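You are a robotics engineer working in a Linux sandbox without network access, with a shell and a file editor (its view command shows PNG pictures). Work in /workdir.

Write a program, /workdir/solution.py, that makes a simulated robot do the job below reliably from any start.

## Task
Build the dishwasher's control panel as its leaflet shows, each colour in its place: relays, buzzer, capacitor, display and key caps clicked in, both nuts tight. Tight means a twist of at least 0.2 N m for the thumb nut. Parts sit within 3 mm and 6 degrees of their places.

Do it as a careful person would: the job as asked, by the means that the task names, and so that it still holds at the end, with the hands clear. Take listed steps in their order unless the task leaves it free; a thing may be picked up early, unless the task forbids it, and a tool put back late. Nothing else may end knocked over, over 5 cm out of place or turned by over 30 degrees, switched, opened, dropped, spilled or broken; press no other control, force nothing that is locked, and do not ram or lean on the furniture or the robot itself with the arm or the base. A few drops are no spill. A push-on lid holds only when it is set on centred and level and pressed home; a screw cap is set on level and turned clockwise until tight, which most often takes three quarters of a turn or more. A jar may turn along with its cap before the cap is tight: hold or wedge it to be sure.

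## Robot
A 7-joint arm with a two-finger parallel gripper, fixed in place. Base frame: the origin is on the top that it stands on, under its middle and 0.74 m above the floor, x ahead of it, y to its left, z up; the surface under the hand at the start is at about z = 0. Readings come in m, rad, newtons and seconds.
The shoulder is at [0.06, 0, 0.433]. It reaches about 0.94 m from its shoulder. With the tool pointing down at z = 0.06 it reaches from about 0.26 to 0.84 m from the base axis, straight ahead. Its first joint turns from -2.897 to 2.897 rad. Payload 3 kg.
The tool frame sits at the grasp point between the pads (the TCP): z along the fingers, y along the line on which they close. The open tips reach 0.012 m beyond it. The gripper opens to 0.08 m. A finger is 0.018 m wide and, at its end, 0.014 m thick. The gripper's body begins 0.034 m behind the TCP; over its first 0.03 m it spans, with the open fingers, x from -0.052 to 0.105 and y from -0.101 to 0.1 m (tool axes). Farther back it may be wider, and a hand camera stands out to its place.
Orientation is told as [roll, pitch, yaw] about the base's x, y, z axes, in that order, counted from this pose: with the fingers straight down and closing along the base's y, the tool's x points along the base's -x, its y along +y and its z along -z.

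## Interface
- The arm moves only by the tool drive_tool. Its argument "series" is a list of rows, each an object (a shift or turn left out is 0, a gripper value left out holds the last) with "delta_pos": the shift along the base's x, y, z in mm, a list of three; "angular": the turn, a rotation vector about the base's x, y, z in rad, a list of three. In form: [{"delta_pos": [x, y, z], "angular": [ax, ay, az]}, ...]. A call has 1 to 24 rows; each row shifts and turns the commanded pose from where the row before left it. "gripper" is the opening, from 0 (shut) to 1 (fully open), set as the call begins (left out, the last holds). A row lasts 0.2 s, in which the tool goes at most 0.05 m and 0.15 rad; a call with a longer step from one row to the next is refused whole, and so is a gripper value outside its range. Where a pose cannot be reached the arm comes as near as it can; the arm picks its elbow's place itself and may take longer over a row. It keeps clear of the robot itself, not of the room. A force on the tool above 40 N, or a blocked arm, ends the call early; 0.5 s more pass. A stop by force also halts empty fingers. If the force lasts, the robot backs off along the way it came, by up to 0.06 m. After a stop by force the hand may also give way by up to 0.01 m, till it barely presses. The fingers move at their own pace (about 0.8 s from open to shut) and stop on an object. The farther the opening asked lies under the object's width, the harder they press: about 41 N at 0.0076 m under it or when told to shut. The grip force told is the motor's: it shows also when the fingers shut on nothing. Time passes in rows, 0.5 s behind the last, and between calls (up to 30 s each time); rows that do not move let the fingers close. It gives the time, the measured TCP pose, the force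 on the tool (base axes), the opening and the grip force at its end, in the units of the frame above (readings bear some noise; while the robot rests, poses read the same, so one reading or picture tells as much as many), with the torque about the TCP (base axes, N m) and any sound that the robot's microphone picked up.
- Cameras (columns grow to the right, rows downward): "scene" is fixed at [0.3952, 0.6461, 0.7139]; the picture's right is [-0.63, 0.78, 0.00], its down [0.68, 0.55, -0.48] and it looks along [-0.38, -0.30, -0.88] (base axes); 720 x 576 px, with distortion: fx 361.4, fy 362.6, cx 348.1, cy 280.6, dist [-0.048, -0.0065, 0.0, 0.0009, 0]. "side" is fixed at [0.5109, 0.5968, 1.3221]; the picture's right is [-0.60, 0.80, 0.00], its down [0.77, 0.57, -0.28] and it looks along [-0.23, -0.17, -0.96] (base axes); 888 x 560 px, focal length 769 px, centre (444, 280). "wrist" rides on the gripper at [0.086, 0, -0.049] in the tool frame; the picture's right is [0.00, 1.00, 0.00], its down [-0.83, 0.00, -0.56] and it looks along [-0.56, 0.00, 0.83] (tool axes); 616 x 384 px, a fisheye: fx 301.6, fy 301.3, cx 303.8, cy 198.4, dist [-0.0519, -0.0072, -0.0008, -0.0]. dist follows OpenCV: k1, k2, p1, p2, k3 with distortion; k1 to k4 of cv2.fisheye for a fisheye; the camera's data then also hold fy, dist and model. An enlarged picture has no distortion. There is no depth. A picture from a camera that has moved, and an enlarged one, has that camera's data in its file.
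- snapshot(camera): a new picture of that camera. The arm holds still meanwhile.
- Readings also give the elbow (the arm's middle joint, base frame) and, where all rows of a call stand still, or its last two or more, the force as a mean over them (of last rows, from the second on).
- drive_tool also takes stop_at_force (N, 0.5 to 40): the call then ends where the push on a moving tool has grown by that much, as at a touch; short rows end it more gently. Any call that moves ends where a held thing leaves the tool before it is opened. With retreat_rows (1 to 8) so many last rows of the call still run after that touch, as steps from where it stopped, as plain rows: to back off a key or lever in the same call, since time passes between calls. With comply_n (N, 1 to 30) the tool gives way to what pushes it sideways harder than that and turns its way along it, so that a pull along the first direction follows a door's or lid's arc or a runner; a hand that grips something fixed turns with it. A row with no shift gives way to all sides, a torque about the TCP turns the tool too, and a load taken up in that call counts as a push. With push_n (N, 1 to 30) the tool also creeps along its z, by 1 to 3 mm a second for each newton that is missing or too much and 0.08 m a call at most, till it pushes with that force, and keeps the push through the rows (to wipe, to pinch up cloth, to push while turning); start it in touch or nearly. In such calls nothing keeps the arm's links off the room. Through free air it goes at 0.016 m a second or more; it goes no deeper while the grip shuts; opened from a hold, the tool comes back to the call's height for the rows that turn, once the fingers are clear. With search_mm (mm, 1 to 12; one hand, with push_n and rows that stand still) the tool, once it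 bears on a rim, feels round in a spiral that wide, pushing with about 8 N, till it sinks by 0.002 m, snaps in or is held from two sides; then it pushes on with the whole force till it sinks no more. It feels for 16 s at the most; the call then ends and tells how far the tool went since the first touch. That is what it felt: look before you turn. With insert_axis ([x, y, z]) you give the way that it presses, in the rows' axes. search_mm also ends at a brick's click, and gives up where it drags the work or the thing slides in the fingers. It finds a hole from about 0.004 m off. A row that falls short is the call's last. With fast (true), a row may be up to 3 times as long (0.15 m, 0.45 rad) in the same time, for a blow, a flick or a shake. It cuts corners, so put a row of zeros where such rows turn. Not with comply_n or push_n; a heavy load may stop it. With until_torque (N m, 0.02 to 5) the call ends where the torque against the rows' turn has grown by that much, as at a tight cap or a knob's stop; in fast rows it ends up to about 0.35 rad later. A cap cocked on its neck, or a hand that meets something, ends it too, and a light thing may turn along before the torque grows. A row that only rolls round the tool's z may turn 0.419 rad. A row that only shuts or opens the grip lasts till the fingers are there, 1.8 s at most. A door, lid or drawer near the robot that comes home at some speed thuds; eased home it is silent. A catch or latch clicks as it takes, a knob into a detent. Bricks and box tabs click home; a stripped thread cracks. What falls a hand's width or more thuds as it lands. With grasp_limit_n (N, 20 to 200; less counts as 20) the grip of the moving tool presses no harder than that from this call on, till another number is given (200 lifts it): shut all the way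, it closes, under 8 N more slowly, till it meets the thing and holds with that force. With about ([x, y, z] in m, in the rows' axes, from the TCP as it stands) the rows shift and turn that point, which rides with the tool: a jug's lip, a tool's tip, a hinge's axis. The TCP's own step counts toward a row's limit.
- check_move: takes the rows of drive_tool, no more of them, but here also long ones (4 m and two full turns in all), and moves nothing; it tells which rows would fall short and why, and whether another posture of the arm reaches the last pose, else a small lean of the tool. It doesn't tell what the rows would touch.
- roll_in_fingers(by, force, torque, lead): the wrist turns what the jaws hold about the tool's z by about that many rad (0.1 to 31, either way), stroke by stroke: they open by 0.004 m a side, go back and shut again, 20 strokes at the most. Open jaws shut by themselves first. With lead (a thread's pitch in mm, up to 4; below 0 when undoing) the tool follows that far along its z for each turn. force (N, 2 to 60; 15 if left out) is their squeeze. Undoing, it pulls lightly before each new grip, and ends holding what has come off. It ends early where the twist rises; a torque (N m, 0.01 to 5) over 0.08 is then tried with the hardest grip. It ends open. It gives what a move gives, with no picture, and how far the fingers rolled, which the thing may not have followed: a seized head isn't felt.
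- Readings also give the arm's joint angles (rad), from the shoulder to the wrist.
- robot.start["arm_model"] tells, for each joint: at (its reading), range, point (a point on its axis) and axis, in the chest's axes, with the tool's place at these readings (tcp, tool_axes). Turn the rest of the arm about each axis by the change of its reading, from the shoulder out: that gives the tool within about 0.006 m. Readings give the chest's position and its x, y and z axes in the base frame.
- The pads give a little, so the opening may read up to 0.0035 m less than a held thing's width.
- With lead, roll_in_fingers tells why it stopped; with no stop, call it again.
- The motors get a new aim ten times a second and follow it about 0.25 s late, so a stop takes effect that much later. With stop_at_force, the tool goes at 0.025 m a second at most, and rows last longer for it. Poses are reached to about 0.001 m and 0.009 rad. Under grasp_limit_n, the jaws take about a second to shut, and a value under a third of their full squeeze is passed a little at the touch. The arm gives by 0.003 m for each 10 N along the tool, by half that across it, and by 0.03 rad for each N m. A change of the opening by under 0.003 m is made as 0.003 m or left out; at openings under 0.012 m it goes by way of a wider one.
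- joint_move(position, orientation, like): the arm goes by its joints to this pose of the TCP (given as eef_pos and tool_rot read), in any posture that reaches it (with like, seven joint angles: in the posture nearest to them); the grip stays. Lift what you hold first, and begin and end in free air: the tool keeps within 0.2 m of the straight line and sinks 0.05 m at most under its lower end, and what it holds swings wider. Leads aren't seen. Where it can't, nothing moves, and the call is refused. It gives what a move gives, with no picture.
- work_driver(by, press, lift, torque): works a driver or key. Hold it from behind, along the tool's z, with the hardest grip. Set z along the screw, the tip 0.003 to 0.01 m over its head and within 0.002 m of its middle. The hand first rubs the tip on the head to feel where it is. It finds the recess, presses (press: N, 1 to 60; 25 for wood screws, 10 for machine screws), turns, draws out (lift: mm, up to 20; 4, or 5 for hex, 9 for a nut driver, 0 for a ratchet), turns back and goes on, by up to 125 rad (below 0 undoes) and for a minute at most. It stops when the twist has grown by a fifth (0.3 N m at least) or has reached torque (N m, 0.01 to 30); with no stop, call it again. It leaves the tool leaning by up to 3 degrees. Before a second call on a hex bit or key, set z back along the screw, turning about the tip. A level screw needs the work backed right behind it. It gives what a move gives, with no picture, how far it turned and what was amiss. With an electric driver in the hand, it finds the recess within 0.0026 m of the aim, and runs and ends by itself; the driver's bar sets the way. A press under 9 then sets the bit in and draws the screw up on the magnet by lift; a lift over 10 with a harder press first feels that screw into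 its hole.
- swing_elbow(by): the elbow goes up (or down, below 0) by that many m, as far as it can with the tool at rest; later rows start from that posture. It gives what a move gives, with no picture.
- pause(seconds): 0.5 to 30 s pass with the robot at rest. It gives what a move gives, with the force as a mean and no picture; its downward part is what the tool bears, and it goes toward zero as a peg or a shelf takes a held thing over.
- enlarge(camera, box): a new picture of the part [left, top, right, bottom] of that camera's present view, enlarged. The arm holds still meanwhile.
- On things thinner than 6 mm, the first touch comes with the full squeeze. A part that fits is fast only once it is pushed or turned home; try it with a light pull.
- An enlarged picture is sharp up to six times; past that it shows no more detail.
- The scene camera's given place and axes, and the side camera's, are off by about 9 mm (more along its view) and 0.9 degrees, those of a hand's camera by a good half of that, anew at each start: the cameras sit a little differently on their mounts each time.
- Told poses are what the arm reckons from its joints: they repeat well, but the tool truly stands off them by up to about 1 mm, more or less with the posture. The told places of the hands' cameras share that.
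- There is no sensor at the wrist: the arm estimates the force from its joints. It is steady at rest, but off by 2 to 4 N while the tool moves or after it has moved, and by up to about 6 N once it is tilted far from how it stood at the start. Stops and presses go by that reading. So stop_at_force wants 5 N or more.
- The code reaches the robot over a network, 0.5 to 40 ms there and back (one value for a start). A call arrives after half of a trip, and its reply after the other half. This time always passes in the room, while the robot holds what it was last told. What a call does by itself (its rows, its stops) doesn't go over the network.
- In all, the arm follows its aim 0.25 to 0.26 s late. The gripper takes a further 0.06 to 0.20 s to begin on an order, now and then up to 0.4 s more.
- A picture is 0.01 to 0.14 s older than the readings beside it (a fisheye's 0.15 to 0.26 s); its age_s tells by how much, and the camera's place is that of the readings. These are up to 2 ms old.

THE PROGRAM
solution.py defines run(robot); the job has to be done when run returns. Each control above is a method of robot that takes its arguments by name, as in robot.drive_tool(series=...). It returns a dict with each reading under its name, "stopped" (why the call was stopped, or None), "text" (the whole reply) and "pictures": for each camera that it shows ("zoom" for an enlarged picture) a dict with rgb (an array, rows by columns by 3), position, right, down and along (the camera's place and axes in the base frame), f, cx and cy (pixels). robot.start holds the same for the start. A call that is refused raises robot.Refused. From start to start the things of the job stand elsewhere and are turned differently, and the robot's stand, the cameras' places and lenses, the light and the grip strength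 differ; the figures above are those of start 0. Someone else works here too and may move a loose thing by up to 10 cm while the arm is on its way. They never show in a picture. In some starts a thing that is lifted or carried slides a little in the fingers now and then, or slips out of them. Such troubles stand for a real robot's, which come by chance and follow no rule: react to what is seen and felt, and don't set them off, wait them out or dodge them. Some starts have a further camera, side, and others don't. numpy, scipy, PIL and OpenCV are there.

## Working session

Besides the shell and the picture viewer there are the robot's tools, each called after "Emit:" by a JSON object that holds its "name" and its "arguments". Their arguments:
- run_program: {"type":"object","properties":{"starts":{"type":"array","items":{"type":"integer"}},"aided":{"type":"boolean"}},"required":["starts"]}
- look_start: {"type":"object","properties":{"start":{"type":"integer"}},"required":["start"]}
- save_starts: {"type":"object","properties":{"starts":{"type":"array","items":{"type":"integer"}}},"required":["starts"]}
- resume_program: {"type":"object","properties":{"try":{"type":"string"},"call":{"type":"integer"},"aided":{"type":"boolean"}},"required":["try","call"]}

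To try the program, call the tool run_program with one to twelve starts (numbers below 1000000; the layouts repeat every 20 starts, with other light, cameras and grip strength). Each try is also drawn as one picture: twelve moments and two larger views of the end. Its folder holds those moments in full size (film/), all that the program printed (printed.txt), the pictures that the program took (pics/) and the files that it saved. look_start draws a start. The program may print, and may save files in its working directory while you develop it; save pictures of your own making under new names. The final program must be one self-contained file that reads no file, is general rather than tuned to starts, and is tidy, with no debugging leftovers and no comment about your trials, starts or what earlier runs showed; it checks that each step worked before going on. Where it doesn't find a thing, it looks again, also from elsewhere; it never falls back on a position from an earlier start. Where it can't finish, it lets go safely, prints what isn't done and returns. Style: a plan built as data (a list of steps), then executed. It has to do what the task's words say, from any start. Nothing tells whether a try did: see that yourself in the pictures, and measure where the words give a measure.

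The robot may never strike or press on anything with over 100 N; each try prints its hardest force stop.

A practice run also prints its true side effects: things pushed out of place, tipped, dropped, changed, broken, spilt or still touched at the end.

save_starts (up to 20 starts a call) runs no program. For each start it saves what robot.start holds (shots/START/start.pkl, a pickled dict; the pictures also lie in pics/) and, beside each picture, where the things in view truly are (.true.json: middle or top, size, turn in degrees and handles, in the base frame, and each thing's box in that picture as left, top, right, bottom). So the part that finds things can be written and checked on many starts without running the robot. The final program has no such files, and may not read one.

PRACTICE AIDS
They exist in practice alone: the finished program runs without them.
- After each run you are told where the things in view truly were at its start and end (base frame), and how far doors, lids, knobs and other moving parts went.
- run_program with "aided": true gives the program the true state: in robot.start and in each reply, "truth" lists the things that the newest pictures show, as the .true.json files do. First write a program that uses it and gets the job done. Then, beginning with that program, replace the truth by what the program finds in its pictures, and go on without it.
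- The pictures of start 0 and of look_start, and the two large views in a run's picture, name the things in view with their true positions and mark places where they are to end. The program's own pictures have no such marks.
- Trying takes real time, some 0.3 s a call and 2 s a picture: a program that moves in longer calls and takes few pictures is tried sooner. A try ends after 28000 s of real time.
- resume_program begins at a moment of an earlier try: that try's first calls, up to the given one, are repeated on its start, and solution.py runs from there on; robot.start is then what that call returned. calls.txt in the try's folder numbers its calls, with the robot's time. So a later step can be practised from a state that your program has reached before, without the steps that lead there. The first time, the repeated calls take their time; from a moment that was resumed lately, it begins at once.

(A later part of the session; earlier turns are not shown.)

```bash
cd /workdir && cat src/g_find.py src/h_scene.py
```

```text
# ---------------------------------------------------------------- finding things

CELL = 1.5 * MM
PATCH_PAD = 70
COLOURS = {
    'black': lambda light, red, blue: (blue < 0.5) & (red < 0.15) & (
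        (light < -0.25) & (2 * blue - light > 0.8) & (red > -0.45) | (red < -0.22) & (blue > 0.12)),
    'white': lambda light, red, blue: (light > -0.3) & (blue > 0.07) & (blue < 0.45),
    'blue': lambda light, red, blue: (red < -0.28) & (blue > 0.42),
    'purple': lambda light, red, blue: (red > -0.05) & (blue > 0.38),
    'green': lambda light, red, blue: (red < -0.33) & (blue < 0.08),
    'yellow': lambda light, red, blue: (blue < -0.33) & (red < 0.15 - 0.15 * blue) & (red > -0.25),
    'orange': lambda light, red, blue: (blue < -0.33) & (red > 0.15 - 0.15 * blue),
    'red': lambda light, red, blue: (red > 0.18) & (blue > -0.3) & (blue < 0.38),
}


class TopView:
    """A picture laid flat just over a level floor, with its shades counted from those of the table."""

    def __init__(self, view, centre, half, cell, table=None):
        steps = np.arange(-half, half, cell)
        self.view, self.cell, self.floor = view, cell, centre[Z]
        self.points = centre + np.stack(np.broadcast_arrays(steps[None], steps[:, None], 0.01), -1)
        drop = view.eye[Z] - self.floor
        ground = view.eye + (self.points[::2, ::2] - view.eye) * (drop - 0.002) / max(drop - 0.01, 0.005)
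        seen = view.sees(ground.reshape(-1, 3)).reshape(ground.shape[:2])
        self.seen = np.kron(seen, np.ones((2, 2), bool))[:len(steps), :len(steps)]
        self.shades = shades(sample(view.image, view.project(self.points)))
        if table is None:
            table = np.median(self.shades[self.seen & (norm(self.points - centre) < 0.35)], 0)
        self.table = view.table_shade(table)
        self.shades -= self.table

    def member(self, colour):
        return COLOURS[colour](*np.moveaxis(self.shades, -1, 0)) & self.seen

    def patches(self, colour):
        """The cells of this colour, with marks, bores and glints filled in."""
        member = binary_closing(self.member(colour))
        patches = label(member)[0]
        filled = np.uint8(binary_fill_holes(member))
        for k, box in enumerate(find_objects(patches)):
            cells = np.argwhere(patches[box] == k + 1) + [box[0].start, box[1].start]
            if 40 < len(cells) * (self.cell / MM) ** 2 < 450:
                cv2.fillConvexPoly(filled, cv2.convexHull(np.int32(cells[:, ::-1])), 1)
        if colour in ('black', 'white'):
            vivid = binary_opening(self.member('blue') | self.member('purple'), iterations=2)
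            filled &= ~binary_dilation(vivid, iterations=3)
        return binary_opening(filled)

    def template(self, kind, pose):
        """The cells behind which the thing stands, a rim round them, and the place of their corner."""
        eye, points = self.view.eye, carry(pose, kind.points)
        flat = eye + (points - eye) * (self.points[0, 0, Z] - eye[Z]) / np.minimum(points[:, 2:] - eye[Z], -0.01)
        outline = cv2.convexHull(np.float32((flat - self.points[0, 0])[:, :2] / self.cell))[:, 0]
        corner = np.floor(outline.min(0)).astype(int) - 4
        size = np.minimum(np.ceil(outline.max(0)).astype(int) + 5 - corner, PATCH_PAD)
        fine = cv2.fillConvexPoly(np.zeros(size[::-1] * 4, np.float32), np.int32((outline - corner) * 4 + 2), 1)
        inside = cv2.resize(fine, size.tolist(), interpolation=cv2.INTER_AREA)
        return inside, cv2.dilate(inside, np.ones((7, 7))) - inside, corner

    @staticmethod
    def window(cells, corner, size):
        return cv2.warpAffine(np.float32(cells), np.c_[np.eye(2), -corner], (int(size[0]), int(size[1])))

    def overlap(self, kind, pose, member):
        """How well the thing at this pose and the member cells cover each other, 0 to 1."""
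        inside, rim, corner = self.template(kind, pose)
        here, seen = (self.window(cells, corner, inside.shape[::-1]) for cells in (member, self.seen))
        return (inside * here).sum() / ((inside * (0.75 * seen + 0.25)).sum() + (rim * here).sum() + 1e-6)

    def lay_on(self, kind, rest, member, box):
        """Score and pose of a thing that lies this way up where it best covers a patch of member cells."""
        origin, end = np.array([[box[1].start, box[0].start], [box[1].stop, box[0].stop]])
        patch = self.window(member, origin - PATCH_PAD // 2, end - origin + PATCH_PAD)
        best = (0.0, None)
        for yaw in np.arange(1 if kind.round and upright(rest) else 15) * 12 * DEG:
            pose = shift(*self.points[box].mean((0, 1))[:2], self.floor) @ turn(Z, yaw) @ rest
            inside, rim, corner = self.template(kind, pose)
            scores = cv2.matchTemplate(patch, inside / (inside.sum() + 1e-6) - rim / (rim.sum() + 1e-6), cv2.TM_CCORR)
            _, score, _, place = cv2.minMaxLoc(scores)
            score *= 0.75 + 0.25 * min(1.1 * inside.sum() / member[box].sum(), 1)
            if score > best[0]:
                best = (score, shift(*(place + origin - PATCH_PAD // 2 - corner) * self.cell) @ pose)
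        return best

    def guesses(self, parts, member):
        """Odds, kind and pose of what each patch of member cells may be."""
        rest, lies = member.copy(), dict.fromkeys((part.kind, k) for part in parts for k in range(len(part.rests())))
        for box in find_objects(label(member)[0]):
            for _ in range(3):
                if not 70 < rest[box].sum() * (self.cell / MM) ** 2 < 6000:
                    break
                tries = [(*self.lay_on(kind, kind.rests[k], rest, box), kind, k > 0) for kind, k in lies]
                best, pose, kind, _ = max(tries, key=lambda t: t[0])
                if best < 0.4:
                    break
                yield from ((-0.04 * unusual, *guess[::-1]) for score, *guess, unusual in tries if score > best - 0.12)
                inside, rim, corner = self.template(kind, pose)
                rest &= self.window(inside + rim, -corner, rest.shape) < 0.5

    def sightings(self, colour, parts):
        """Score, kind and pose of each thing that may be one of these parts of one colour."""
        member, found = self.patches(colour), []

        def trued(kind, pose, play):
            spin = 0 if kind.round and upright(pose) else 0.12
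            return fit(kind.shape, [self.view], pose, [play, play, 0.0005, 0, 0, spin], 1.6 * play)

        for odds, kind, pose in self.guesses(parts, member):
            pose, match = trued(kind, pose, 0.0025)
            found.append(((self.overlap(kind, pose, member) + match) / 2 + odds, kind, pose))
        for part in parts:
            kind = part.kind
            if part.pose is not None and self.overlap(kind, part.pose, member) > 0.08:
                usual = lambda pose: not part.tumbled and (pose[Z, Z] if kind is NUT else abs(pose[Z, kind.ups[0]])) > 0.9
                pose, match = max((trued(kind, lie, 0.004) for lie in kind.lookalikes(part.pose)),
                                  key=lambda found: found[1] + 0.1 * usual(found[0]))
                overlap = self.overlap(kind, pose, member)
                found.append((max((overlap + match) / 2 + 0.05, (match - 0.05) * (overlap > 0.15)), kind, pose))
        return found


def right_way_up(kind, pose, view, before, sureness):
    """Of the poses with the same outline, the one that shows the part's mark, or is as before, or has its top up.

    sureness is the weight of the heading before; that of the new heading is given with the pose.
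    """
    options = [pose @ flip for flip in (np.eye(4), turn(Z, np.pi), turn(X, np.pi), turn(Y, np.pi))]
    merits = []
    for option in options:
        merit = 0.01 * option[Z, Z]
        if before is not None:
            merit += 0.02 * option[:3, Z] @ before[:3, Z] + (0.02 + sureness / 2) * option[:3, X] @ before[:3, X]
        if kind.mark:
            bright, dark = (carry(option, points) for points in kind.mark)
            sight = view.eye - bright.mean(0)
            if option[:3, Z] @ sight > 0.25 * norm(sight) and view.sees(bright).all():
                light = [shades(sample(view.image, view.project(points)[None]))[..., 0].mean() for points in (bright, dark)]
                merit += light[0] - light[1] - 0.1
        merits.append(merit)
    best = np.argmax(merits)
    return options[best], np.clip(merits[best] - merits[best ^ 1] - 0.04, 0, 0.15)


def fallen_pose(part, views, spots, seat, table):
    """Score and pose, in any attitude, of the best sighting of a small part on one of the spots or in its seat."""
    kind, is_member = part.kind, COLOURS[part.colour]
    tables = [view.table_shade(table) for view in views]
    circle = ring(0, 0, norm(kind.points).max() / MM + 4, 0, 48)[:, :3]

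    def contrast(pose):
        """How far the part's colour fills its outline and stays out of the surround; white must outshine that."""
        margins = []
        for view, shade in zip(views, tables):
            filling, surround = kind.shape.filling(view, pose), sample(view.image, view.project(pose[:3, 3] + circle)[None])[0]
            if len(filling) > 60:
                filling, surround = (shades(filling) - shade).T, (shades(surround) - shade).T
                inside, outside = is_member(*filling), is_member(*surround)
                if part.colour == 'white':
                    level = np.percentile(surround[0, outside], 75) if outside.any() else np.inf
                    margins.append(np.mean(inside & (filling[0] > level + 0.05)) * (1.3 - 2 * np.mean(surround[2] < 0.07)))
                else:
                    margins.append(inside.mean() - outside.mean())
        return min(margins) if len(margins) > 1 else 0

    def trued(pose, play, swing=60):
        pose, match = fit(kind.shape, views, pose, [play] * 3 + [swing * play] * 3, 1.5 * play)
        return match * min(contrast(pose) / 0.6, 1), pose

    def loose(pose, play):
        score, pose = trued(pose, play)
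        return score * (views[0].screens.distance(pose[:3, 3]).min() > 0.004), pose

    if len(views) < 2:
        return 0.0, None
    best = max((trued(shift(z=lift) @ seat, 0.002, 15) for lift in (0, 0.004, 0.008)), key=first)
    note('  fallen seat', best[0], contrast(best[1]), between(seat, best[1]))
    contrasts = np.array([max(contrast(shift(*spot) @ rest) for rest in kind.rests) for spot in spots])
    lies = [turn(Z, yaw * DEG) @ lie for rest in kind.rests for lie in kind.lookalikes(rest)[:1 + (kind is NUT)]
            for yaw in np.arange(0, 180, 180 if kind.round and upright(rest) else 45)]
    for k in np.argsort(-contrasts)[:8]:
        if contrasts[k] < 0.2 or best[0] > 0.75:
            break
        found = max((loose(shift(*spots[k]) @ lie, 0.005) for lie in lies), key=first)
        for play in (0.005, 0.005, 0.002, 0.002):
            found = max(found, loose(found[1], play), key=first)
        note('  fallen', part.name, spots[k] * 1000, contrasts[k], found[0], contrast(found[1]), found[1][:3, 3] * 1000)
        best = max(best, found, key=first)
    return best


def propped(shape, views, pose, match):
    """The pose and match of a large part that may lie flat at this pose, or with an edge on something."""
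    found = [(match + 0.08, pose)]
    for height, roll, pitch in ((0.012, 0.2, 0), (0.012, -0.2, 0), (0.012, 0, 0.08), (0.012, 0, -0.08), (0.03, 0, 0)):
        tilted = pose @ nudge([0, 0, height, roll, pitch, 0])
        for play in (0.012, 0.004):
            tilted, match = fit(shape, views, tilted, np.array([1, 1, 1, 12, 6, 4]) * play, 1.6 * play, tilted)
        found.append((match, tilted))
    return max(found, key=first)[::-1]


def find_slabs(top, member, size, count=3):
    """Poses of the rectangles of this size that best fill the member cells and leave a free rim."""
    points, seen, cell = top.points, top.seen, top.cell
    inner = np.round(np.array(size) / cell).astype(int) | 1
    outer = inner + 2 * round(0.012 / cell)
    maps = np.dstack([member & seen, seen]).astype(np.float32)
    middle = (np.array(member.shape) - 1) / 2
    found = []
    for yaw in np.arange(0, 180, 3):
        warp = cv2.getRotationMatrix2D(middle.tolist(), float(yaw), 1)
        turned_maps = cv2.warpAffine(maps, warp, member.shape)
        inside, whole = (cv2.boxFilter(turned_maps, -1, box.tolist(), normalize=False, borderType=cv2.BORDER_CONSTANT)
                         for box in (inner, outer))
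        rim = whole - inside
        score = (inside[..., 0] / (0.7 * inside[..., 1] + 0.3 * inner.prod())
                 - (rim[..., 0] + 30) / (rim[..., 1] + 30))
        row, col = np.unravel_index(np.argmax(score), score.shape)
        x, y = points[0, 0, :2] + cell * (cv2.invertAffineTransform(warp) @ [col, row, 1])
        found.append((score[row, col], shift(x, y) @ turn(Z, yaw * DEG)))
    best = []
    for score, pose in sorted(found, key=lambda f: -f[0]):
        if score > 0.3 and all(norm(pose[:2, 3] - other[:2, 3]) > 0.08 for _, other in best):
            best.append((score, pose))
    return best[:count]


def calibrate(views, panel, correction):
    """The housing's pose and the camera's true seat on the hand, from pictures of the housing."""
    mount = views[0].lens
    starts = [fit(HOUSING, [view], panel, [0.006, 0.006, 0.004, 0.01, 0.01, 0.02], 0.012)[0] for view in views]
    prior = np.array([0.1, 0.1, 2e-4, 2e-4, 2e-4, 1] + [0.005] * 3 + [0.01] * 3)
    total = np.zeros(12)
    for reach in np.array([1.5, 1.5, 1.2, 1.0, 1.0]) * MM:
        traces = [t for t in (HOUSING.trace(view, start, reach) for view, start in zip(views, starts)) if t]
        peaks, weights = np.concatenate([t.peaks(1.5) for t in traces], 1)

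        def moved(step):
            for view in views:
                view.correct(correction @ mount @ nudge((total + step)[6:]) @ inverse(mount))
            return np.concatenate([t.moved(panel @ nudge((total + step)[:6])) for t in traces])

        for _ in range(2):
            now, jacobian = slopes(moved, 12)
            total = total + robust_step(peaks - now, jacobian, weights, max(np.median(abs(peaks - now)), 1), prior, total)
        misses = peaks - moved(np.zeros(12))
        starts = [panel @ nudge(total[:6])] * len(views)
    return starts[0], correction @ mount @ nudge(total[6:]) @ inverse(mount), np.mean(abs(misses) < 1)


# ---------------------------------------------------------------- what lies where

@dataclass(eq=False)
class Part:
    name: str
    kind: Kind
    colour: str
    seat: np.ndarray
    pose: np.ndarray = None
    last_place: np.ndarray = None
    sureness: float = 0.0
    top_known: bool = False
    tumbled: bool = False
    in_seat: bool = False
    mounted: bool = False

    def lose(self):
        self.pose, self.last_place = None, self.pose[:3, 3] * [1, 1, 0]
        self.top_known = self.in_seat = False

    def ends_alike(self):
        """Whether nothing tells which end is its top."""
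        return self.kind.small and not (self.top_known or self.kind.mark or self.kind is NUT)

    def rests(self):
        """The ways in which it may lie; a nut leaves its usual one only by a fall."""
        return self.kind.rests[:1 if self.kind is NUT and not self.tumbled else None]

    def aloft(self):
        """Whether it lies on something higher than the table."""
        return self.pose is not None and carry(self.pose, self.kind.points)[:, Z].min() > 0.004

    def boxes(self):
        return NOTHING if self.pose is None else self.kind.shape.boxes.at(self.pose)


class Scene:
    """The housing, the room and the parts, as far as they have been seen."""

    def __init__(self, parts):
        self.parts = parts
        self.panel = None
        self.leaflet = None
        self.table_shade = None

    def stand_up(self):
        """The leaflet, which stands behind the housing."""
        if self.leaflet is None:
            return LEAFLET.boxes.grown(0.035).at(self.panel @ LEAFLET_PLACE)
        return LEAFLET.boxes.grown(0.003).at(self.leaflet)

    def room(self):
        if self.panel is None:
            return STAND
        return sum((part.boxes() for part in self.parts if part.mounted),
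                   STAND + (HOUSING.boxes + WALLS + OTHER_WORK).at(self.panel) + self.stand_up())

    def obstacles(self, *without):
        return sum((part.boxes().grown(1.5 * MM) for part in self.loose() if part not in without), self.room())

    def ledges(self, place):
        """Points on the things near a place that a falling part may come down on, the nearest first."""
        things = sum((part.boxes() for part in self.parts), STAND[:1] + HOUSING.boxes.at(self.panel))
        steps, heights = np.arange(-150, 151, 10), np.arange(0, 0.102, 0.002)
        spots = place * [1, 1, 0] + grid(steps, steps, 0)
        spots[:, Z] = ((things.distance(spots[:, None] + np.outer(heights, UP)).min(-1) < 0.001) * heights).max(1)
        spots = spots[spots[:, Z] > 0]
        return spots[np.argsort(norm(spots - place))]

    def loose(self):
        return [part for part in self.parts if not part.mounted]

    @staticmethod
    def ease(spots, obstacles):
        """High for places with much room round them and within easy reach."""
        reach = norm(spots[:, :2] - SHOULDER[:2])
        return np.minimum(obstacles.distance(spots).min(1), 0.13) - 0.6 * np.maximum(abs(reach - 0.46) - 0.08, 0)

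    def open_spots(self, part, count=6):
        spots = carry(self.panel, grid(np.arange(-460, 461, 20), np.arange(-180, 301, 20), 10))
        obstacles = self.obstacles(part)
        merit = self.ease(spots, obstacles) - 0.08 * norm(spots - part.pose[:3, 3])
        merit[obstacles.distance(spots).min(1) < norm(part.kind.points).max() + 0.01] = -np.inf
        chosen = []
        while len(chosen) < count and np.isfinite(merit.max()):
            chosen.append(spots[np.argmax(merit)])
            merit[norm(spots - chosen[-1]) < 0.07] = -np.inf
        return np.reshape(chosen, (-1, 3))
```

```bash
cd /workdir && cat src/i_plan.py
```

```text
# ---------------------------------------------------------------- planning grips

LEAST_GAP = 1.2 * MM
JAW_PLAY = 5 * MM
TILTS = np.array([0, 10, -10, 20, -20, -28, 30, 40, 45, 50, 55]) * DEG
PAD = grid(np.arange(-8, 9, 2), np.arange(-7, 12, 2), 0)[:, [X, Z, Y]]


@dataclass
class Stance:
    """A tool pose at the work, the pose from which the tool goes straight there, and the posture at that."""
    cost: float
    tool: np.ndarray
    hover: np.ndarray
    q: np.ndarray


@dataclass
class Transfer:
    """A grip of some width, as the tool's pose in the part's axes, with where it is taken and let go."""
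    grasp: np.ndarray
    width: float
    square: bool
    pick: Stance
    place: Stance

    @property
    def goal(self):
        return self.place.tool @ inverse(self.grasp)


@dataclass
class Rake:
    """A stroke along the table with the fingers opened so far, which begins behind a part or on top of it."""
    start: Stance
    opening: float
    stroke: np.ndarray
    on_top: bool


def levelled(pose):
    """The pose with its axes renamed so that z is the one that points most upward."""
    up = np.argmax(abs(pose[Z, :3]))
    x, z = pose[:3, (up + 1) % 3], pose[:3, up] * np.sign(pose[Z, up])
    renamed = pose.copy()
    renamed[:3, :3] = np.array([x, np.cross(z, x), z]).T
    return renamed


def settled(kind, pose):
    """The pose in which a part comes to rest that is let go on the table at this pose."""
    flat = levelled(pose)
    return kind.grounded(shift(*pose[:3, 3]) @ turn(Z, heading(flat)) @ inverse(flat) @ pose)


def grasps(part, askew):
    """Tool poses at which the pads hold the part, with their widths and costs; askew allows a rough grip."""
    kind, grip = part.kind, part.kind.grip.at(part.pose)
    base = levelled(grip.poses[0])
    standing = kind.round and upright(part.pose)
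    points = carry(inverse(base) @ part.pose, kind.held_points)
    top = carry(inverse(base), grip.corners()[0])[:, Z].max()
    tools, widths, costs = [], [], []
    for yaw in np.arange(0, 360, 30 if standing else 22.5 if askew else 90):
        length, width, _ = np.ptp(carry(turn(Z, -yaw * DEG), points), axis=0)
        if width > 0.06:
            continue
        along = np.arange(-5, 6) * max(length / 14, 2.5 * MM)
        along, height, tilt = (v.ravel() for v in np.meshgrid(along, top + np.arange(-8, 13, 1.5) * MM, TILTS))
        tool = base @ turn(Z, yaw * DEG) @ shift(along, 0, height) @ turn(Y, tilt) @ DOWN
        pads = carry(inverse(grip.poses[0]) @ tool, PAD)
        touch = (abs(pads) < grip.halves[0]).all(-1)
        area = touch.sum(1)
        aside = norm((pads * touch[..., None]).sum(1)[:, :2]) / np.maximum(area, 1)
        good = (area >= (8 if kind.round else 18)) & (aside < (1 * MM if kind.round else 0.3 * length))
        tools.append(tool[good])
        widths.append(np.full(good.sum(), width))
        costs.append((1.2 * abs(tilt) + 1.5 * (1 - area / max(area.max(), 1)) + 3 * aside / length + abs(along) * 10
                      + (0 if standing else 1.5 * bool(yaw % 90)))[good])
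    return np.concatenate(tools), np.concatenate(widths), np.concatenate(costs)


def crowding(gaps):
    return np.where(gaps > LEAST_GAP, 1.5 * np.maximum(1 - gaps / 0.007, 0) ** 2, np.inf)


class Planner:
    """Finds grips and postures that suit both ends of a move."""

    def __init__(self, scene, arm):
        self.scene, self.arm = scene, arm
        self.barred = []
        self.postures = {}
        self.daring = 0.0
        self.chance = np.random.default_rng(0)

    def body(self, opening):
        """The hand, taken as slimmer than its boxes when nothing else has worked."""
        return hand(opening).grown(-self.daring)

    def is_barred(self, tool):
        return any(norm(way) < 0.015 and norm(spin) < 0.15 for way, spin in (between(tool, bad) for bad in self.barred))

    def stance(self, tool, body, obstacles, ways):
        """The first of the ways by which the body gets to this pose, as a stance, or None."""
        key = (*np.rint(tool[:3, 3] / 0.015), *np.rint(tool[:3, :2] * 20).ravel())
        for rank, way in enumerate(ways):
            hover = shift(*way) @ tool
            if (self.postures.get((rank, *key), True) and not self.is_barred(tool) and not self.is_barred(hover)
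                    and body.clearance(blend(hover, tool, np.arange(6) / 6), obstacles, 0.003).min() > LEAST_GAP):
                found = self.postures[(rank, *key)] = best_posture([hover, tool], obstacles, self.arm.q)
                if found:
                    return Stance(found[0] + 0.1 * rank, tool, hover, found[1][0])
        return None

    def best_stance(self, tools, costs, body, obstacles, ways, limit=np.inf):
        """The cheapest stance at one of the tool poses; ways gives the ways for a pose."""
        costs = np.where(within_reach(tools), costs + crowding(body.clearance(tools, obstacles, 0.007)), np.inf)
        best = None
        for k in np.argsort(costs)[:40]:
            if not costs[k] + 0.6 < limit:
                break
            found = self.stance(tools[k], body, obstacles, ways(tools[k]))
            if found and found.cost + costs[k] < limit:
                found.cost = limit = found.cost + costs[k]
                best = found
        return best

    @staticmethod
    def ways_in(tool):
        back, out = -tool[:3, Z], outward(tool[:3, 3])
        return [0.035 * UP, 0.035 * back, 0.025 * (UP + out), 0.018 * UP, 0.02 * back, 0.012 * UP + 0.025 * out]

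    def transfer(self, part, goals, goal_costs, ways=None, askew=False, without=()):
        """The cheapest way to take the part to one of the goals in one grip, or None."""
        self.postures = {}
        obstacles = self.scene.obstacles(part, *without) + TABLE
        around = obstacles if part.kind.small else obstacles + part.boxes()
        tools, widths, costs = grasps(part, askew)
        crowded = np.where(within_reach(tools), 0, np.inf)
        for width in np.unique(widths):
            crowded[widths == width] += crowding(self.body(width + JAW_PLAY).clearance(tools[widths == width], around, 0.007))
        best, limit, tried = None, np.inf, 0
        lift_outs = np.outer((0.035, 0.024) if part.kind.small else (0.05,), UP)
        for k in np.argsort(costs + crowded):
            if not costs[k] + crowded[k] + 1.5 < limit or tried > (12 if best else 150):
                break
            body, grasp = self.body(widths[k] + JAW_PLAY), inverse(part.pose) @ tools[k]
            places = goals @ grasp
            able = places[:, Z, Z] < -0.45
            able[able] = body.clearance(places[able], obstacles, 0.002) > LEAST_GAP
            if not able.any():
                continue
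            known = len(self.postures)
            pick = self.stance(tools[k], body, around, lift_outs if part.aloft() else self.ways_in(tools[k]))
            if pick:
                spent = costs[k] + crowded[k] + pick.cost
                place = self.best_stance(places[able], goal_costs[able], body, obstacles, ways or self.ways_in, limit - spent)
                if place:
                    best, limit = Transfer(grasp, widths[k], not askew, pick, place), spent + place.cost
            tried += bool(best) or len(self.postures) > known
        return best

    def to_seat(self, part, lifts, rises, without=()):
        """A transfer that ends over the part's seat, by one of the lifts short of it."""
        if part.pose[Z, Z] < 0.9:
            return None
        spins = turn(Z, np.arange(part.kind.spins) * 2 * np.pi / part.kind.spins)
        seat = self.side_step(part) @ self.scene.panel @ part.seat
        goals = np.concatenate([seat @ shift(z=lift) @ spins for lift in lifts])
        costs = np.repeat(0.5 * np.arange(len(lifts)), len(spins))
        return self.transfer(part, goals, costs, lambda tool: np.outer(rises, UP), without=without)

    def side_step(self, part):
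        """The least shift from over its seat at which a large part passes the edge of the robot's stand."""
        if part.kind.small:
            return np.eye(4)
        steps = shift(*(grid(np.arange(-8, 9, 4), np.arange(-8, 9, 4), 0) @ self.scene.panel[:3, :3].T).T)
        gaps = part.kind.shape.boxes.clearance(steps @ self.scene.panel @ shift(z=0.072), STAND, 0.005)
        return steps[np.argmax(gaps - 0.1 * norm(steps[:, :3, 3]))]

    def turning(self, part, centre):
        """The stance that begins the longest free clockwise stroke about an upright, and the stroke's angle."""
        body, obstacles = self.body(2 * part.kind.shape.boxes.halves[0, X] + 0.008), self.scene.obstacles(part)
        tools = shift(*centre) @ turn(Z, -np.arange(72) * 10 * DEG) @ DOWN
        free = body.clearance(tools, obstacles, 0.005) > 2 * MM
        for count in (16, 12, 9, 7, 5, 3):
            stances = []
            for k in range(0, 36, 1 + count // 6):
                hover = shift(z=0.025) @ tools[k]
                if free[k:k + count + 1].all() and not self.is_barred(tools[k]):
                    found = best_posture([hover, *tools[[k, k + count // 2, k + count]]], obstacles, self.arm.q)
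                    if found:
                        stances.append(Stance(found[0], tools[k], hover, found[1][0]))
            if stances:
                return min(stances, key=lambda stance: stance.cost), count * 10 * DEG
        raise Trouble(f'there is no room to turn the {part.name}')

    def table_goals(self, part, lies, lie_costs):
        """Poses and costs for the part on the open spots, turned as in one of the lies, at any heading."""
        goals, costs = [], []
        for rank, spot in enumerate(self.scene.open_spots(part)):
            for lie, cost in zip(lies, lie_costs):
                poses = turn(Z, np.arange(12) * np.pi / 6) @ shift(*-lie[:3, 3]) @ lie
                goals += list(part.kind.grounded(shift(*spot) @ poses))
                costs += [0.15 * rank + cost] * len(poses)
        return np.reshape(goals, (-1, 4, 4)), np.array(costs)

    def unloading(self, part, grasp, width, lie):
        """A stance at which the held part can be put down, turned as in the lie."""
        self.postures = {}
        goals, costs = self.table_goals(part, [lie], [0.0])
        return self.best_stance(goals @ grasp, costs, self.body(width + JAW_PLAY), self.scene.obstacles(part) + TABLE, self.ways_in)

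    def to_stand(self, part, without=()):
        """A transfer that stands the part up, or lays it down if it stands on its head."""
        pose = settled(part.kind, part.pose)
        level = levelled(pose)
        sizes = np.ptp(carry(inverse(level) @ pose, part.kind.points), axis=0)
        lies, costs = [], []
        for axis, sign in itertools.product((X, Y), (1, -1)):
            rolled = lambda angle: level @ turn(axis, sign * angle * DEG) @ inverse(level) @ pose
            top = rolled(90)[Z, Z]
            if top > 0.7 or top < -0.7 and part.ends_alike() or pose[Z, Z] < -0.7:
                shortfalls = np.array((7, 20, 32) if sizes[Z] > 0.9 * sizes[1 - axis] else (2, 7, 13))
                lies += list(rolled(90 - shortfalls))
                costs += list(shortfalls / shortfalls[-1])
        return self.transfer(part, *self.table_goals(part, lies, costs), without=without)

    def aside(self, part, without=()):
        """A transfer that only moves the part to where there is room."""
        goals = self.table_goals(part, [settled(part.kind, part.pose)], [0.0])
        return self.transfer(part, *goals, askew=part.kind.small, without=without)

    def rakes(self, part):
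        """Ways to draw the part along the table with a fingertip behind it or on top of it, the best first."""
        base, small = levelled(part.kind.grip.at(part.pose).poses[0]), part.kind.small
        room, obstacles = self.scene.room(), self.scene.obstacles() + TABLE
        yaw, slant, length, quarter, tilt, roll, depth, aside = self.chance.uniform(
            (0, -0.35, 0.025, 0, TILTS.min(), -0.55, 0.005, -0.006), (4, 0.35, 0.11, 4, TILTS.max(), 0.55, 0.01, 0.006),
            (40000 if self.daring else 4000, 8)).T
        on_top = (np.arange(len(yaw)) % 3 > 0) & small
        roll[::2] = 0
        faces = base @ turn(Z, (yaw if small else np.floor(yaw)) * np.pi / 2)
        strokes = (faces @ turn(Z, slant))[:, :3, X] * length[:, None]
        eases = self.scene.ease(base[:3, 3] + np.vstack([np.zeros(3), strokes]), STAND + self.scene.stand_up())
        rolling = norm(np.cross(strokes, part.pose[:3, Z])) / length * (part.kind.round and not upright(part.pose))
        costs = (abs(tilt) + 2 * abs(roll) + abs(slant) + 15 * length - 40 * (eases[1:] - eases[0]) + (1 + 3 * on_top) * rolling
                 + np.where(on_top, 100 * abs(aside) - 1.5, 0.5 * (quarter % 2 > 1) - 150 * depth))
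        leans = turn(Z, np.where(on_top, quarter, np.floor(quarter)) * np.pi / 2) @ turn(Y, tilt) @ turn(X, roll) @ DOWN
        local = carry(inverse(faces), carry(part.pose, part.kind.held_points[::3 if part.kind.round else 1]))
        narrow, found = 0 if small else 15, []
        for half, sides in ((narrow, (-narrow - 14, narrow + 14)), (40, (40, 54)), (40, (-54, -40))):
            tips = carry(leans, np.vstack([grid((-9, 9), sides, z) for z in (12, 2)]))
            behind = np.c_[local[..., X].min(1) - tips[..., X].max(1) - 4 * MM, -tips[..., Y].mean(1),
                           local[..., Z].max(1) - tips[..., Z].min(1) - depth]
            lowest = np.exp(-tips[..., Z:] / (0.5 * MM))
            above = np.c_[aside, 0 * aside, local[..., Z].max(1) + 3 * MM] - (tips * lowest).sum(1) / lowest.sum(1)
            tools = faces @ shift(*np.where(on_top[:, None], above, behind).T) @ leans
            able, body = np.nonzero(within_reach(tools))[0], self.body(2 * half * MM)
            for share in np.linspace(0, 1, 6):
                moves = shift(*share * strokes[able].T)
                sunk = shift(z=-4 * MM * on_top[able] * bool(share)) @ moves @ tools[able]
                able = able[(body.clearance(sunk, room if share else obstacles, 0.002) > LEAST_GAP)
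                            & (part.boxes().clearance(moves, room, 0.002) > -0.001)]
            found += [(costs[k] + half / 40, k, tools[k], 2 * half * MM) for k in able if eases[k + 1] > eases[0]]
        self.postures = {}
        for _, k, tool, opening in sorted(found, key=lambda rake: rake[0])[:150]:
            start = self.stance(tool, self.body(opening), obstacles, self.ways_in(tool))
            if start and follow(start.q, shift(*strokes[k]) @ tool) is not None:
                yield Rake(start, opening, strokes[k], on_top[k])
```

```bash
cd /workdir && cat src/j_eyes.py
```

```text
# ---------------------------------------------------------------- moving about and looking

class Worker:
    """Moves the hand through the room and keeps the scene up to date."""

    def __init__(self, robot, parts):
        self.arm = Arm(robot)
        self.scene = Scene(parts)
        self.planner = Planner(self.scene, self.arm)
        self.correction = np.eye(4)
        self.held = self.grasp = self.width = self.lie = None
        self.way_out = None
        height, width = robot.start['pictures']['wrist']['rgb'].shape[:2]
        self.zoom = [(width - height) // 2 + 6, 13, (width + height) // 2 - 8, height - 1]
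        self.lens = inverse(self.arm.pose) @ camera_pose(robot.start['pictures']['wrist'])

    def body(self):
        load = self.held.kind.shape.boxes.at(inverse(self.grasp)) if self.held else NOTHING
        return hand(self.arm.gap) + load

    def check_grip(self):
        if self.held:
            self.held.pose = self.arm.pose @ inverse(self.grasp)
            if self.arm.gap < self.width - 0.005 or 'left the tool' in self.arm.stopped:
                part, self.held = self.held, None
                part.lose()
                part.tumbled = True
                raise Trouble(f'the {part.name} slipped out of the fingers')

    def travel(self, q):
        stops = route(self.arm.q, q, self.body(), self.scene.obstacles(self.held))
        try:
            if stops is None:
                raise Blocked('there is no free way')
            for stop in stops:
                for _ in range(20):
                    pieces = int(abs((stop - self.arm.q) * JOINT_WEIGHTS).max()) + 1
                    there = self.arm.swing(self.arm.q + (stop - self.arm.q) / pieces) and pieces == 1
                    self.check_grip()
                    if there or self.arm.stopped:
                        break
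                if self.arm.stopped or norm(between(self.arm.pose, tool_pose(stop))[0]) > 0.005:
                    raise Blocked('the arm was held up on its way')
        except Blocked:
            self.planner.barred.append(tool_pose(q))
            raise

    def slide(self, goal, step=0.01, **options):
        whole_way = self.arm.slide(goal, step, **options)
        self.check_grip()
        return whole_way

    def screens(self, view, *without):
        """The view, with all that may hide things in it but the small loose parts and the ones named."""
        small = [part for part in self.scene.loose() if part.kind.small and part is not self.held]
        view.screens = hand(view.gap)[:9].at(view.tool) + self.scene.obstacles(*small, *without)
        return view

    def picture(self, wide=False):
        self.arm.call('pause', seconds=0.5)
        self.check_grip()
        if wide:
            picture = self.arm.call('snapshot', camera='wrist')['pictures']['wrist']
        else:
            picture = self.arm.call('enlarge', camera='wrist', box=self.zoom)['pictures']['zoom']
        return self.screens(View(picture, self.arm.pose, self.arm.gap, self.correction))

    def look_at(self, target, distance, side=0.0, lean=0.1, wide=False):
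        """A picture of the target from about this side and lean of the line of sight, or None."""
        obstacles, options = self.scene.obstacles(self.held), []
        for more_side, more_lean, share in itertools.product((0, 0.5, -0.5, 1, -1), (0, -0.2, -0.4, -0.65, 0.2), (1, 1.25)):
            yaw = np.arctan2(*outward(target)[1::-1]) + side + more_side
            camera = (shift(*target) @ turn(Z, yaw) @ turn(Y, -lean - more_lean) @ DOWN @ turn(Z, np.pi / 2)
                      @ shift(z=-distance * share))
            options.append((abs(more_side) + 1.5 * abs(more_lean) + share, camera))
        for _, camera in sorted(options, key=lambda option: option[0]):
            tool = camera @ inverse(self.lens)
            if (self.body().clearance(tool[None], obstacles + TABLE)[0] > 0.02
                    and not STAND.hide(target[None], camera[:3, 3], -0.012)[0]):
                found = best_posture([tool], obstacles, self.arm.q)
                if found and found[0] < 3:
                    try:
                        self.travel(found[1][0])
                    except Blocked:
                        continue
                    return self.picture(wide)
        return None

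    def look_round(self, target, spread, lean):
        views = [self.look_at(target, 0.27, *way) for way in ((0, -0.2), (-spread, lean), (spread, lean))]
        return [view for view in views if view]

    def find_housing(self):
        start = np.arctan2(*outward(self.arm.pose[:3, 3])[1::-1])
        for swing in (0, 0.6, -0.6, 1.2, -1.2):
            tool = shift(SHOULDER[X]) @ turn(Z, wrap(start + swing)) @ shift(0.33, 0, 0.42) @ turn(Y, 0.5) @ DOWN
            found = best_posture([tool], STAND, self.arm.q)
            if not found:
                continue
            self.travel(found[1][0])
            view = self.picture(wide=True)
            top = TopView(view, view.eye * [1, 1, 0], 0.65, 0.004)
            dark = (top.shades[..., 0] - 0.8 * top.shades[..., 2] < -0.6) & top.seen
            for score, pose in find_slabs(top, dark, (0.305, 0.125), 1):
                if score > 0.55:
                    self.scene.panel = pose if pose[:3, Y] @ pose[:3, 3] > 0 else pose @ turn(Z, np.pi)
                    return view
        raise Trouble('the housing was not found')

    def survey(self):
        """Finds the housing, trues the camera on it, and finds the leaflet and the parts."""
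        scene = self.scene
        scene.panel = scene.leaflet = None
        scan = self.find_housing()
        overviews = [self.look_at(carry(scene.panel, np.array([[x, 0.05, 0]]))[0], 0.42) for x in (-0.33, 0, 0.33)]
        overviews = [view for view in overviews if view]
        views = overviews + self.look_round(scene.panel[:3, 3] + 0.02 * UP, 1.5, 0.15)
        for view in views:
            view.screens = hand(view.gap)[:9].at(view.tool) + STAND
        for _ in range(2):
            scene.panel, self.correction, share = calibrate(views, scene.panel, self.correction)
        if share < 0.75:
            raise Trouble('the housing was not seen clearly')
        scan.correct(self.correction)
        leaflet, match = fit(LEAFLET, overviews, scene.panel @ LEAFLET_PLACE, [0.02, 0.02, 0, 0, 0, 0.01], 0.04, scene.panel)
        scene.leaflet = leaflet if match > 0.5 else None
        scene.table_shade = np.median([TopView(view, view.focus(), 0.2, 0.004).table for view in overviews], 0)
        for part in scene.parts:
            if not part.kind.small:
                self.find_large(part, views + [scan])
        self.find_small(overviews, 0.33)
        for x, y in SEARCH_SPOTS:
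            if all(part.pose is not None for part in scene.parts):
                break
            self.search(carry(scene.panel, np.array([[x, y, 0]]))[0], 0.36)

    def top_view(self, view, centre, half, cell, *without):
        self.screens(view, *without).screens += HOUSING_BULK.at(self.scene.panel)
        return TopView(view, centre, half, cell, self.scene.table_shade)

    def find_large(self, part, views):
        best, tried = 0.25, []
        for view in views:
            top = self.top_view(view, view.focus(), 0.5, 0.004, part)
            for _, slab in find_slabs(top, top.member(part.colour), 2 * part.kind.shape.boxes.halves[0, :2], 2):
                if all(norm(slab - other).max() > 0.03 for other in tried):
                    tried.append(slab)
                    for guess in (slab, slab @ turn(Z, np.pi)):
                        seeing = [self.screens(other, part) for other in views]
                        pose, match = fit(part.kind.shape, seeing, guess, [0.012, 0.012, 0, 0, 0, 0.05], 0.02)
                        if part.tumbled:
                            pose, match = propped(part.kind.shape, seeing, pose, match)
                        if match > best:
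                            best, part.pose = match, pose
            if best > 0.3:
                break

    def find_small(self, views, half, centre=None):
        """Gives each loose small part the pose of the best sighting that fits it; tells which were seen."""
        parts = [part for part in self.scene.loose() if part.kind.small and part is not self.held and not part.aloft()]
        found = []
        for view in views:
            top = self.top_view(view, view.focus() if centre is None else centre, half, CELL)
            for colour in sorted({part.colour for part in parts}):
                alike = [part for part in parts if part.colour == colour]
                found += [(*sighting, colour, view) for sighting in top.sightings(colour, alike)]
        taken, seen = [], []
        for score, kind, pose, colour, view in sorted(found, key=lambda f: -f[0]):
            if any(norm(pose[:2, 3] - place) < 0.02 for place in taken):
                continue
            taken.append(pose[:2, 3])
            away = lambda part: 0.06 if part.pose is None else norm(part.pose[:2, 3] - pose[:2, 3])
            alike = [part for part in parts if (part.kind, part.colour) == (kind, colour) and part not in seen]
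            part = min(alike, key=away, default=None)
            if part and score > (0.58 if away(part) < 0.015 else 0.64 if part.pose is None else 0.76):
                if away(part) > 0.004 or abs(part.pose[Z, :3] @ pose[Z, :3]) < 0.9: note('sight', part.name, score, pose[:3, 3] * 1000, pose[Z, :3], view=view if len(views) == 1 else None, shapes=[(kind.shape, pose)])
                if kind is not NUT:
                    pose, part.sureness = right_way_up(kind, pose, view, part.pose, part.sureness * (away(part) < 0.015))
                part.pose = pose
                part.score = score
                seen.append(part)
        return seen

    def search(self, place, distance, side=0.0):
        view = self.look_at(place, distance, side, 0.3)
        if view:
            for part in self.scene.loose():
                if part.pose is None and not part.kind.small:
                    self.find_large(part, [view, self.picture(wide=True)])
            self.find_small([view], 0.7 * distance)

    def search_ledges(self, part, place, least_score):
        spots = self.scene.ledges(place)
        if part.kind.small and len(spots):
            views = self.look_round(spots[:200].mean(0), *self.planner.chance.uniform((0.9, 0.3), (1.7, 0.5)))
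            score, pose = fallen_pose(part, views, spots, self.scene.panel @ part.seat, self.scene.table_shade)
            dump_fallen(part, views, spots, pose)
            if score > least_score:
                part.pose = pose if part.kind is NUT else right_way_up(part.kind, pose, views[0], None, 0)[0]

    def locate(self, part):
        """Looks for a part where it was last seen, on the things there, all over the table and on the panel."""
        panel = self.scene.panel
        place = panel[:3, 3] if part.last_place is None else part.last_place
        spots = carry(panel, np.array([(x, y, 0) for x, y in SEARCH_SPOTS]))
        looks = [(self.search, place, 0.24 if part.kind.small else 0.36), (self.search_ledges, part, place, 0.72),
                 (self.search, place, 0.3, 1.3), *((self.search, spot, 0.36) for spot in spots[np.argsort(norm(spots - place))]),
                 (self.search_ledges, part, panel[:3, 3], 0.6), (self.search_ledges, part, place, 0.45)]
        for look, *arguments in looks:
            if part.pose is None:
                look(*arguments)
        if part.pose is None:
            raise Trouble(f'the {part.name} was not found')


SEARCH_SPOTS = [(-0.38, 0.15), (-0.38, -0.1), (-0.12, -0.12), (0.12, -0.12), (0.38, -0.05), (0.38, 0.22), (0.12, 0.14),
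                (-0.12, 0.14)]
```

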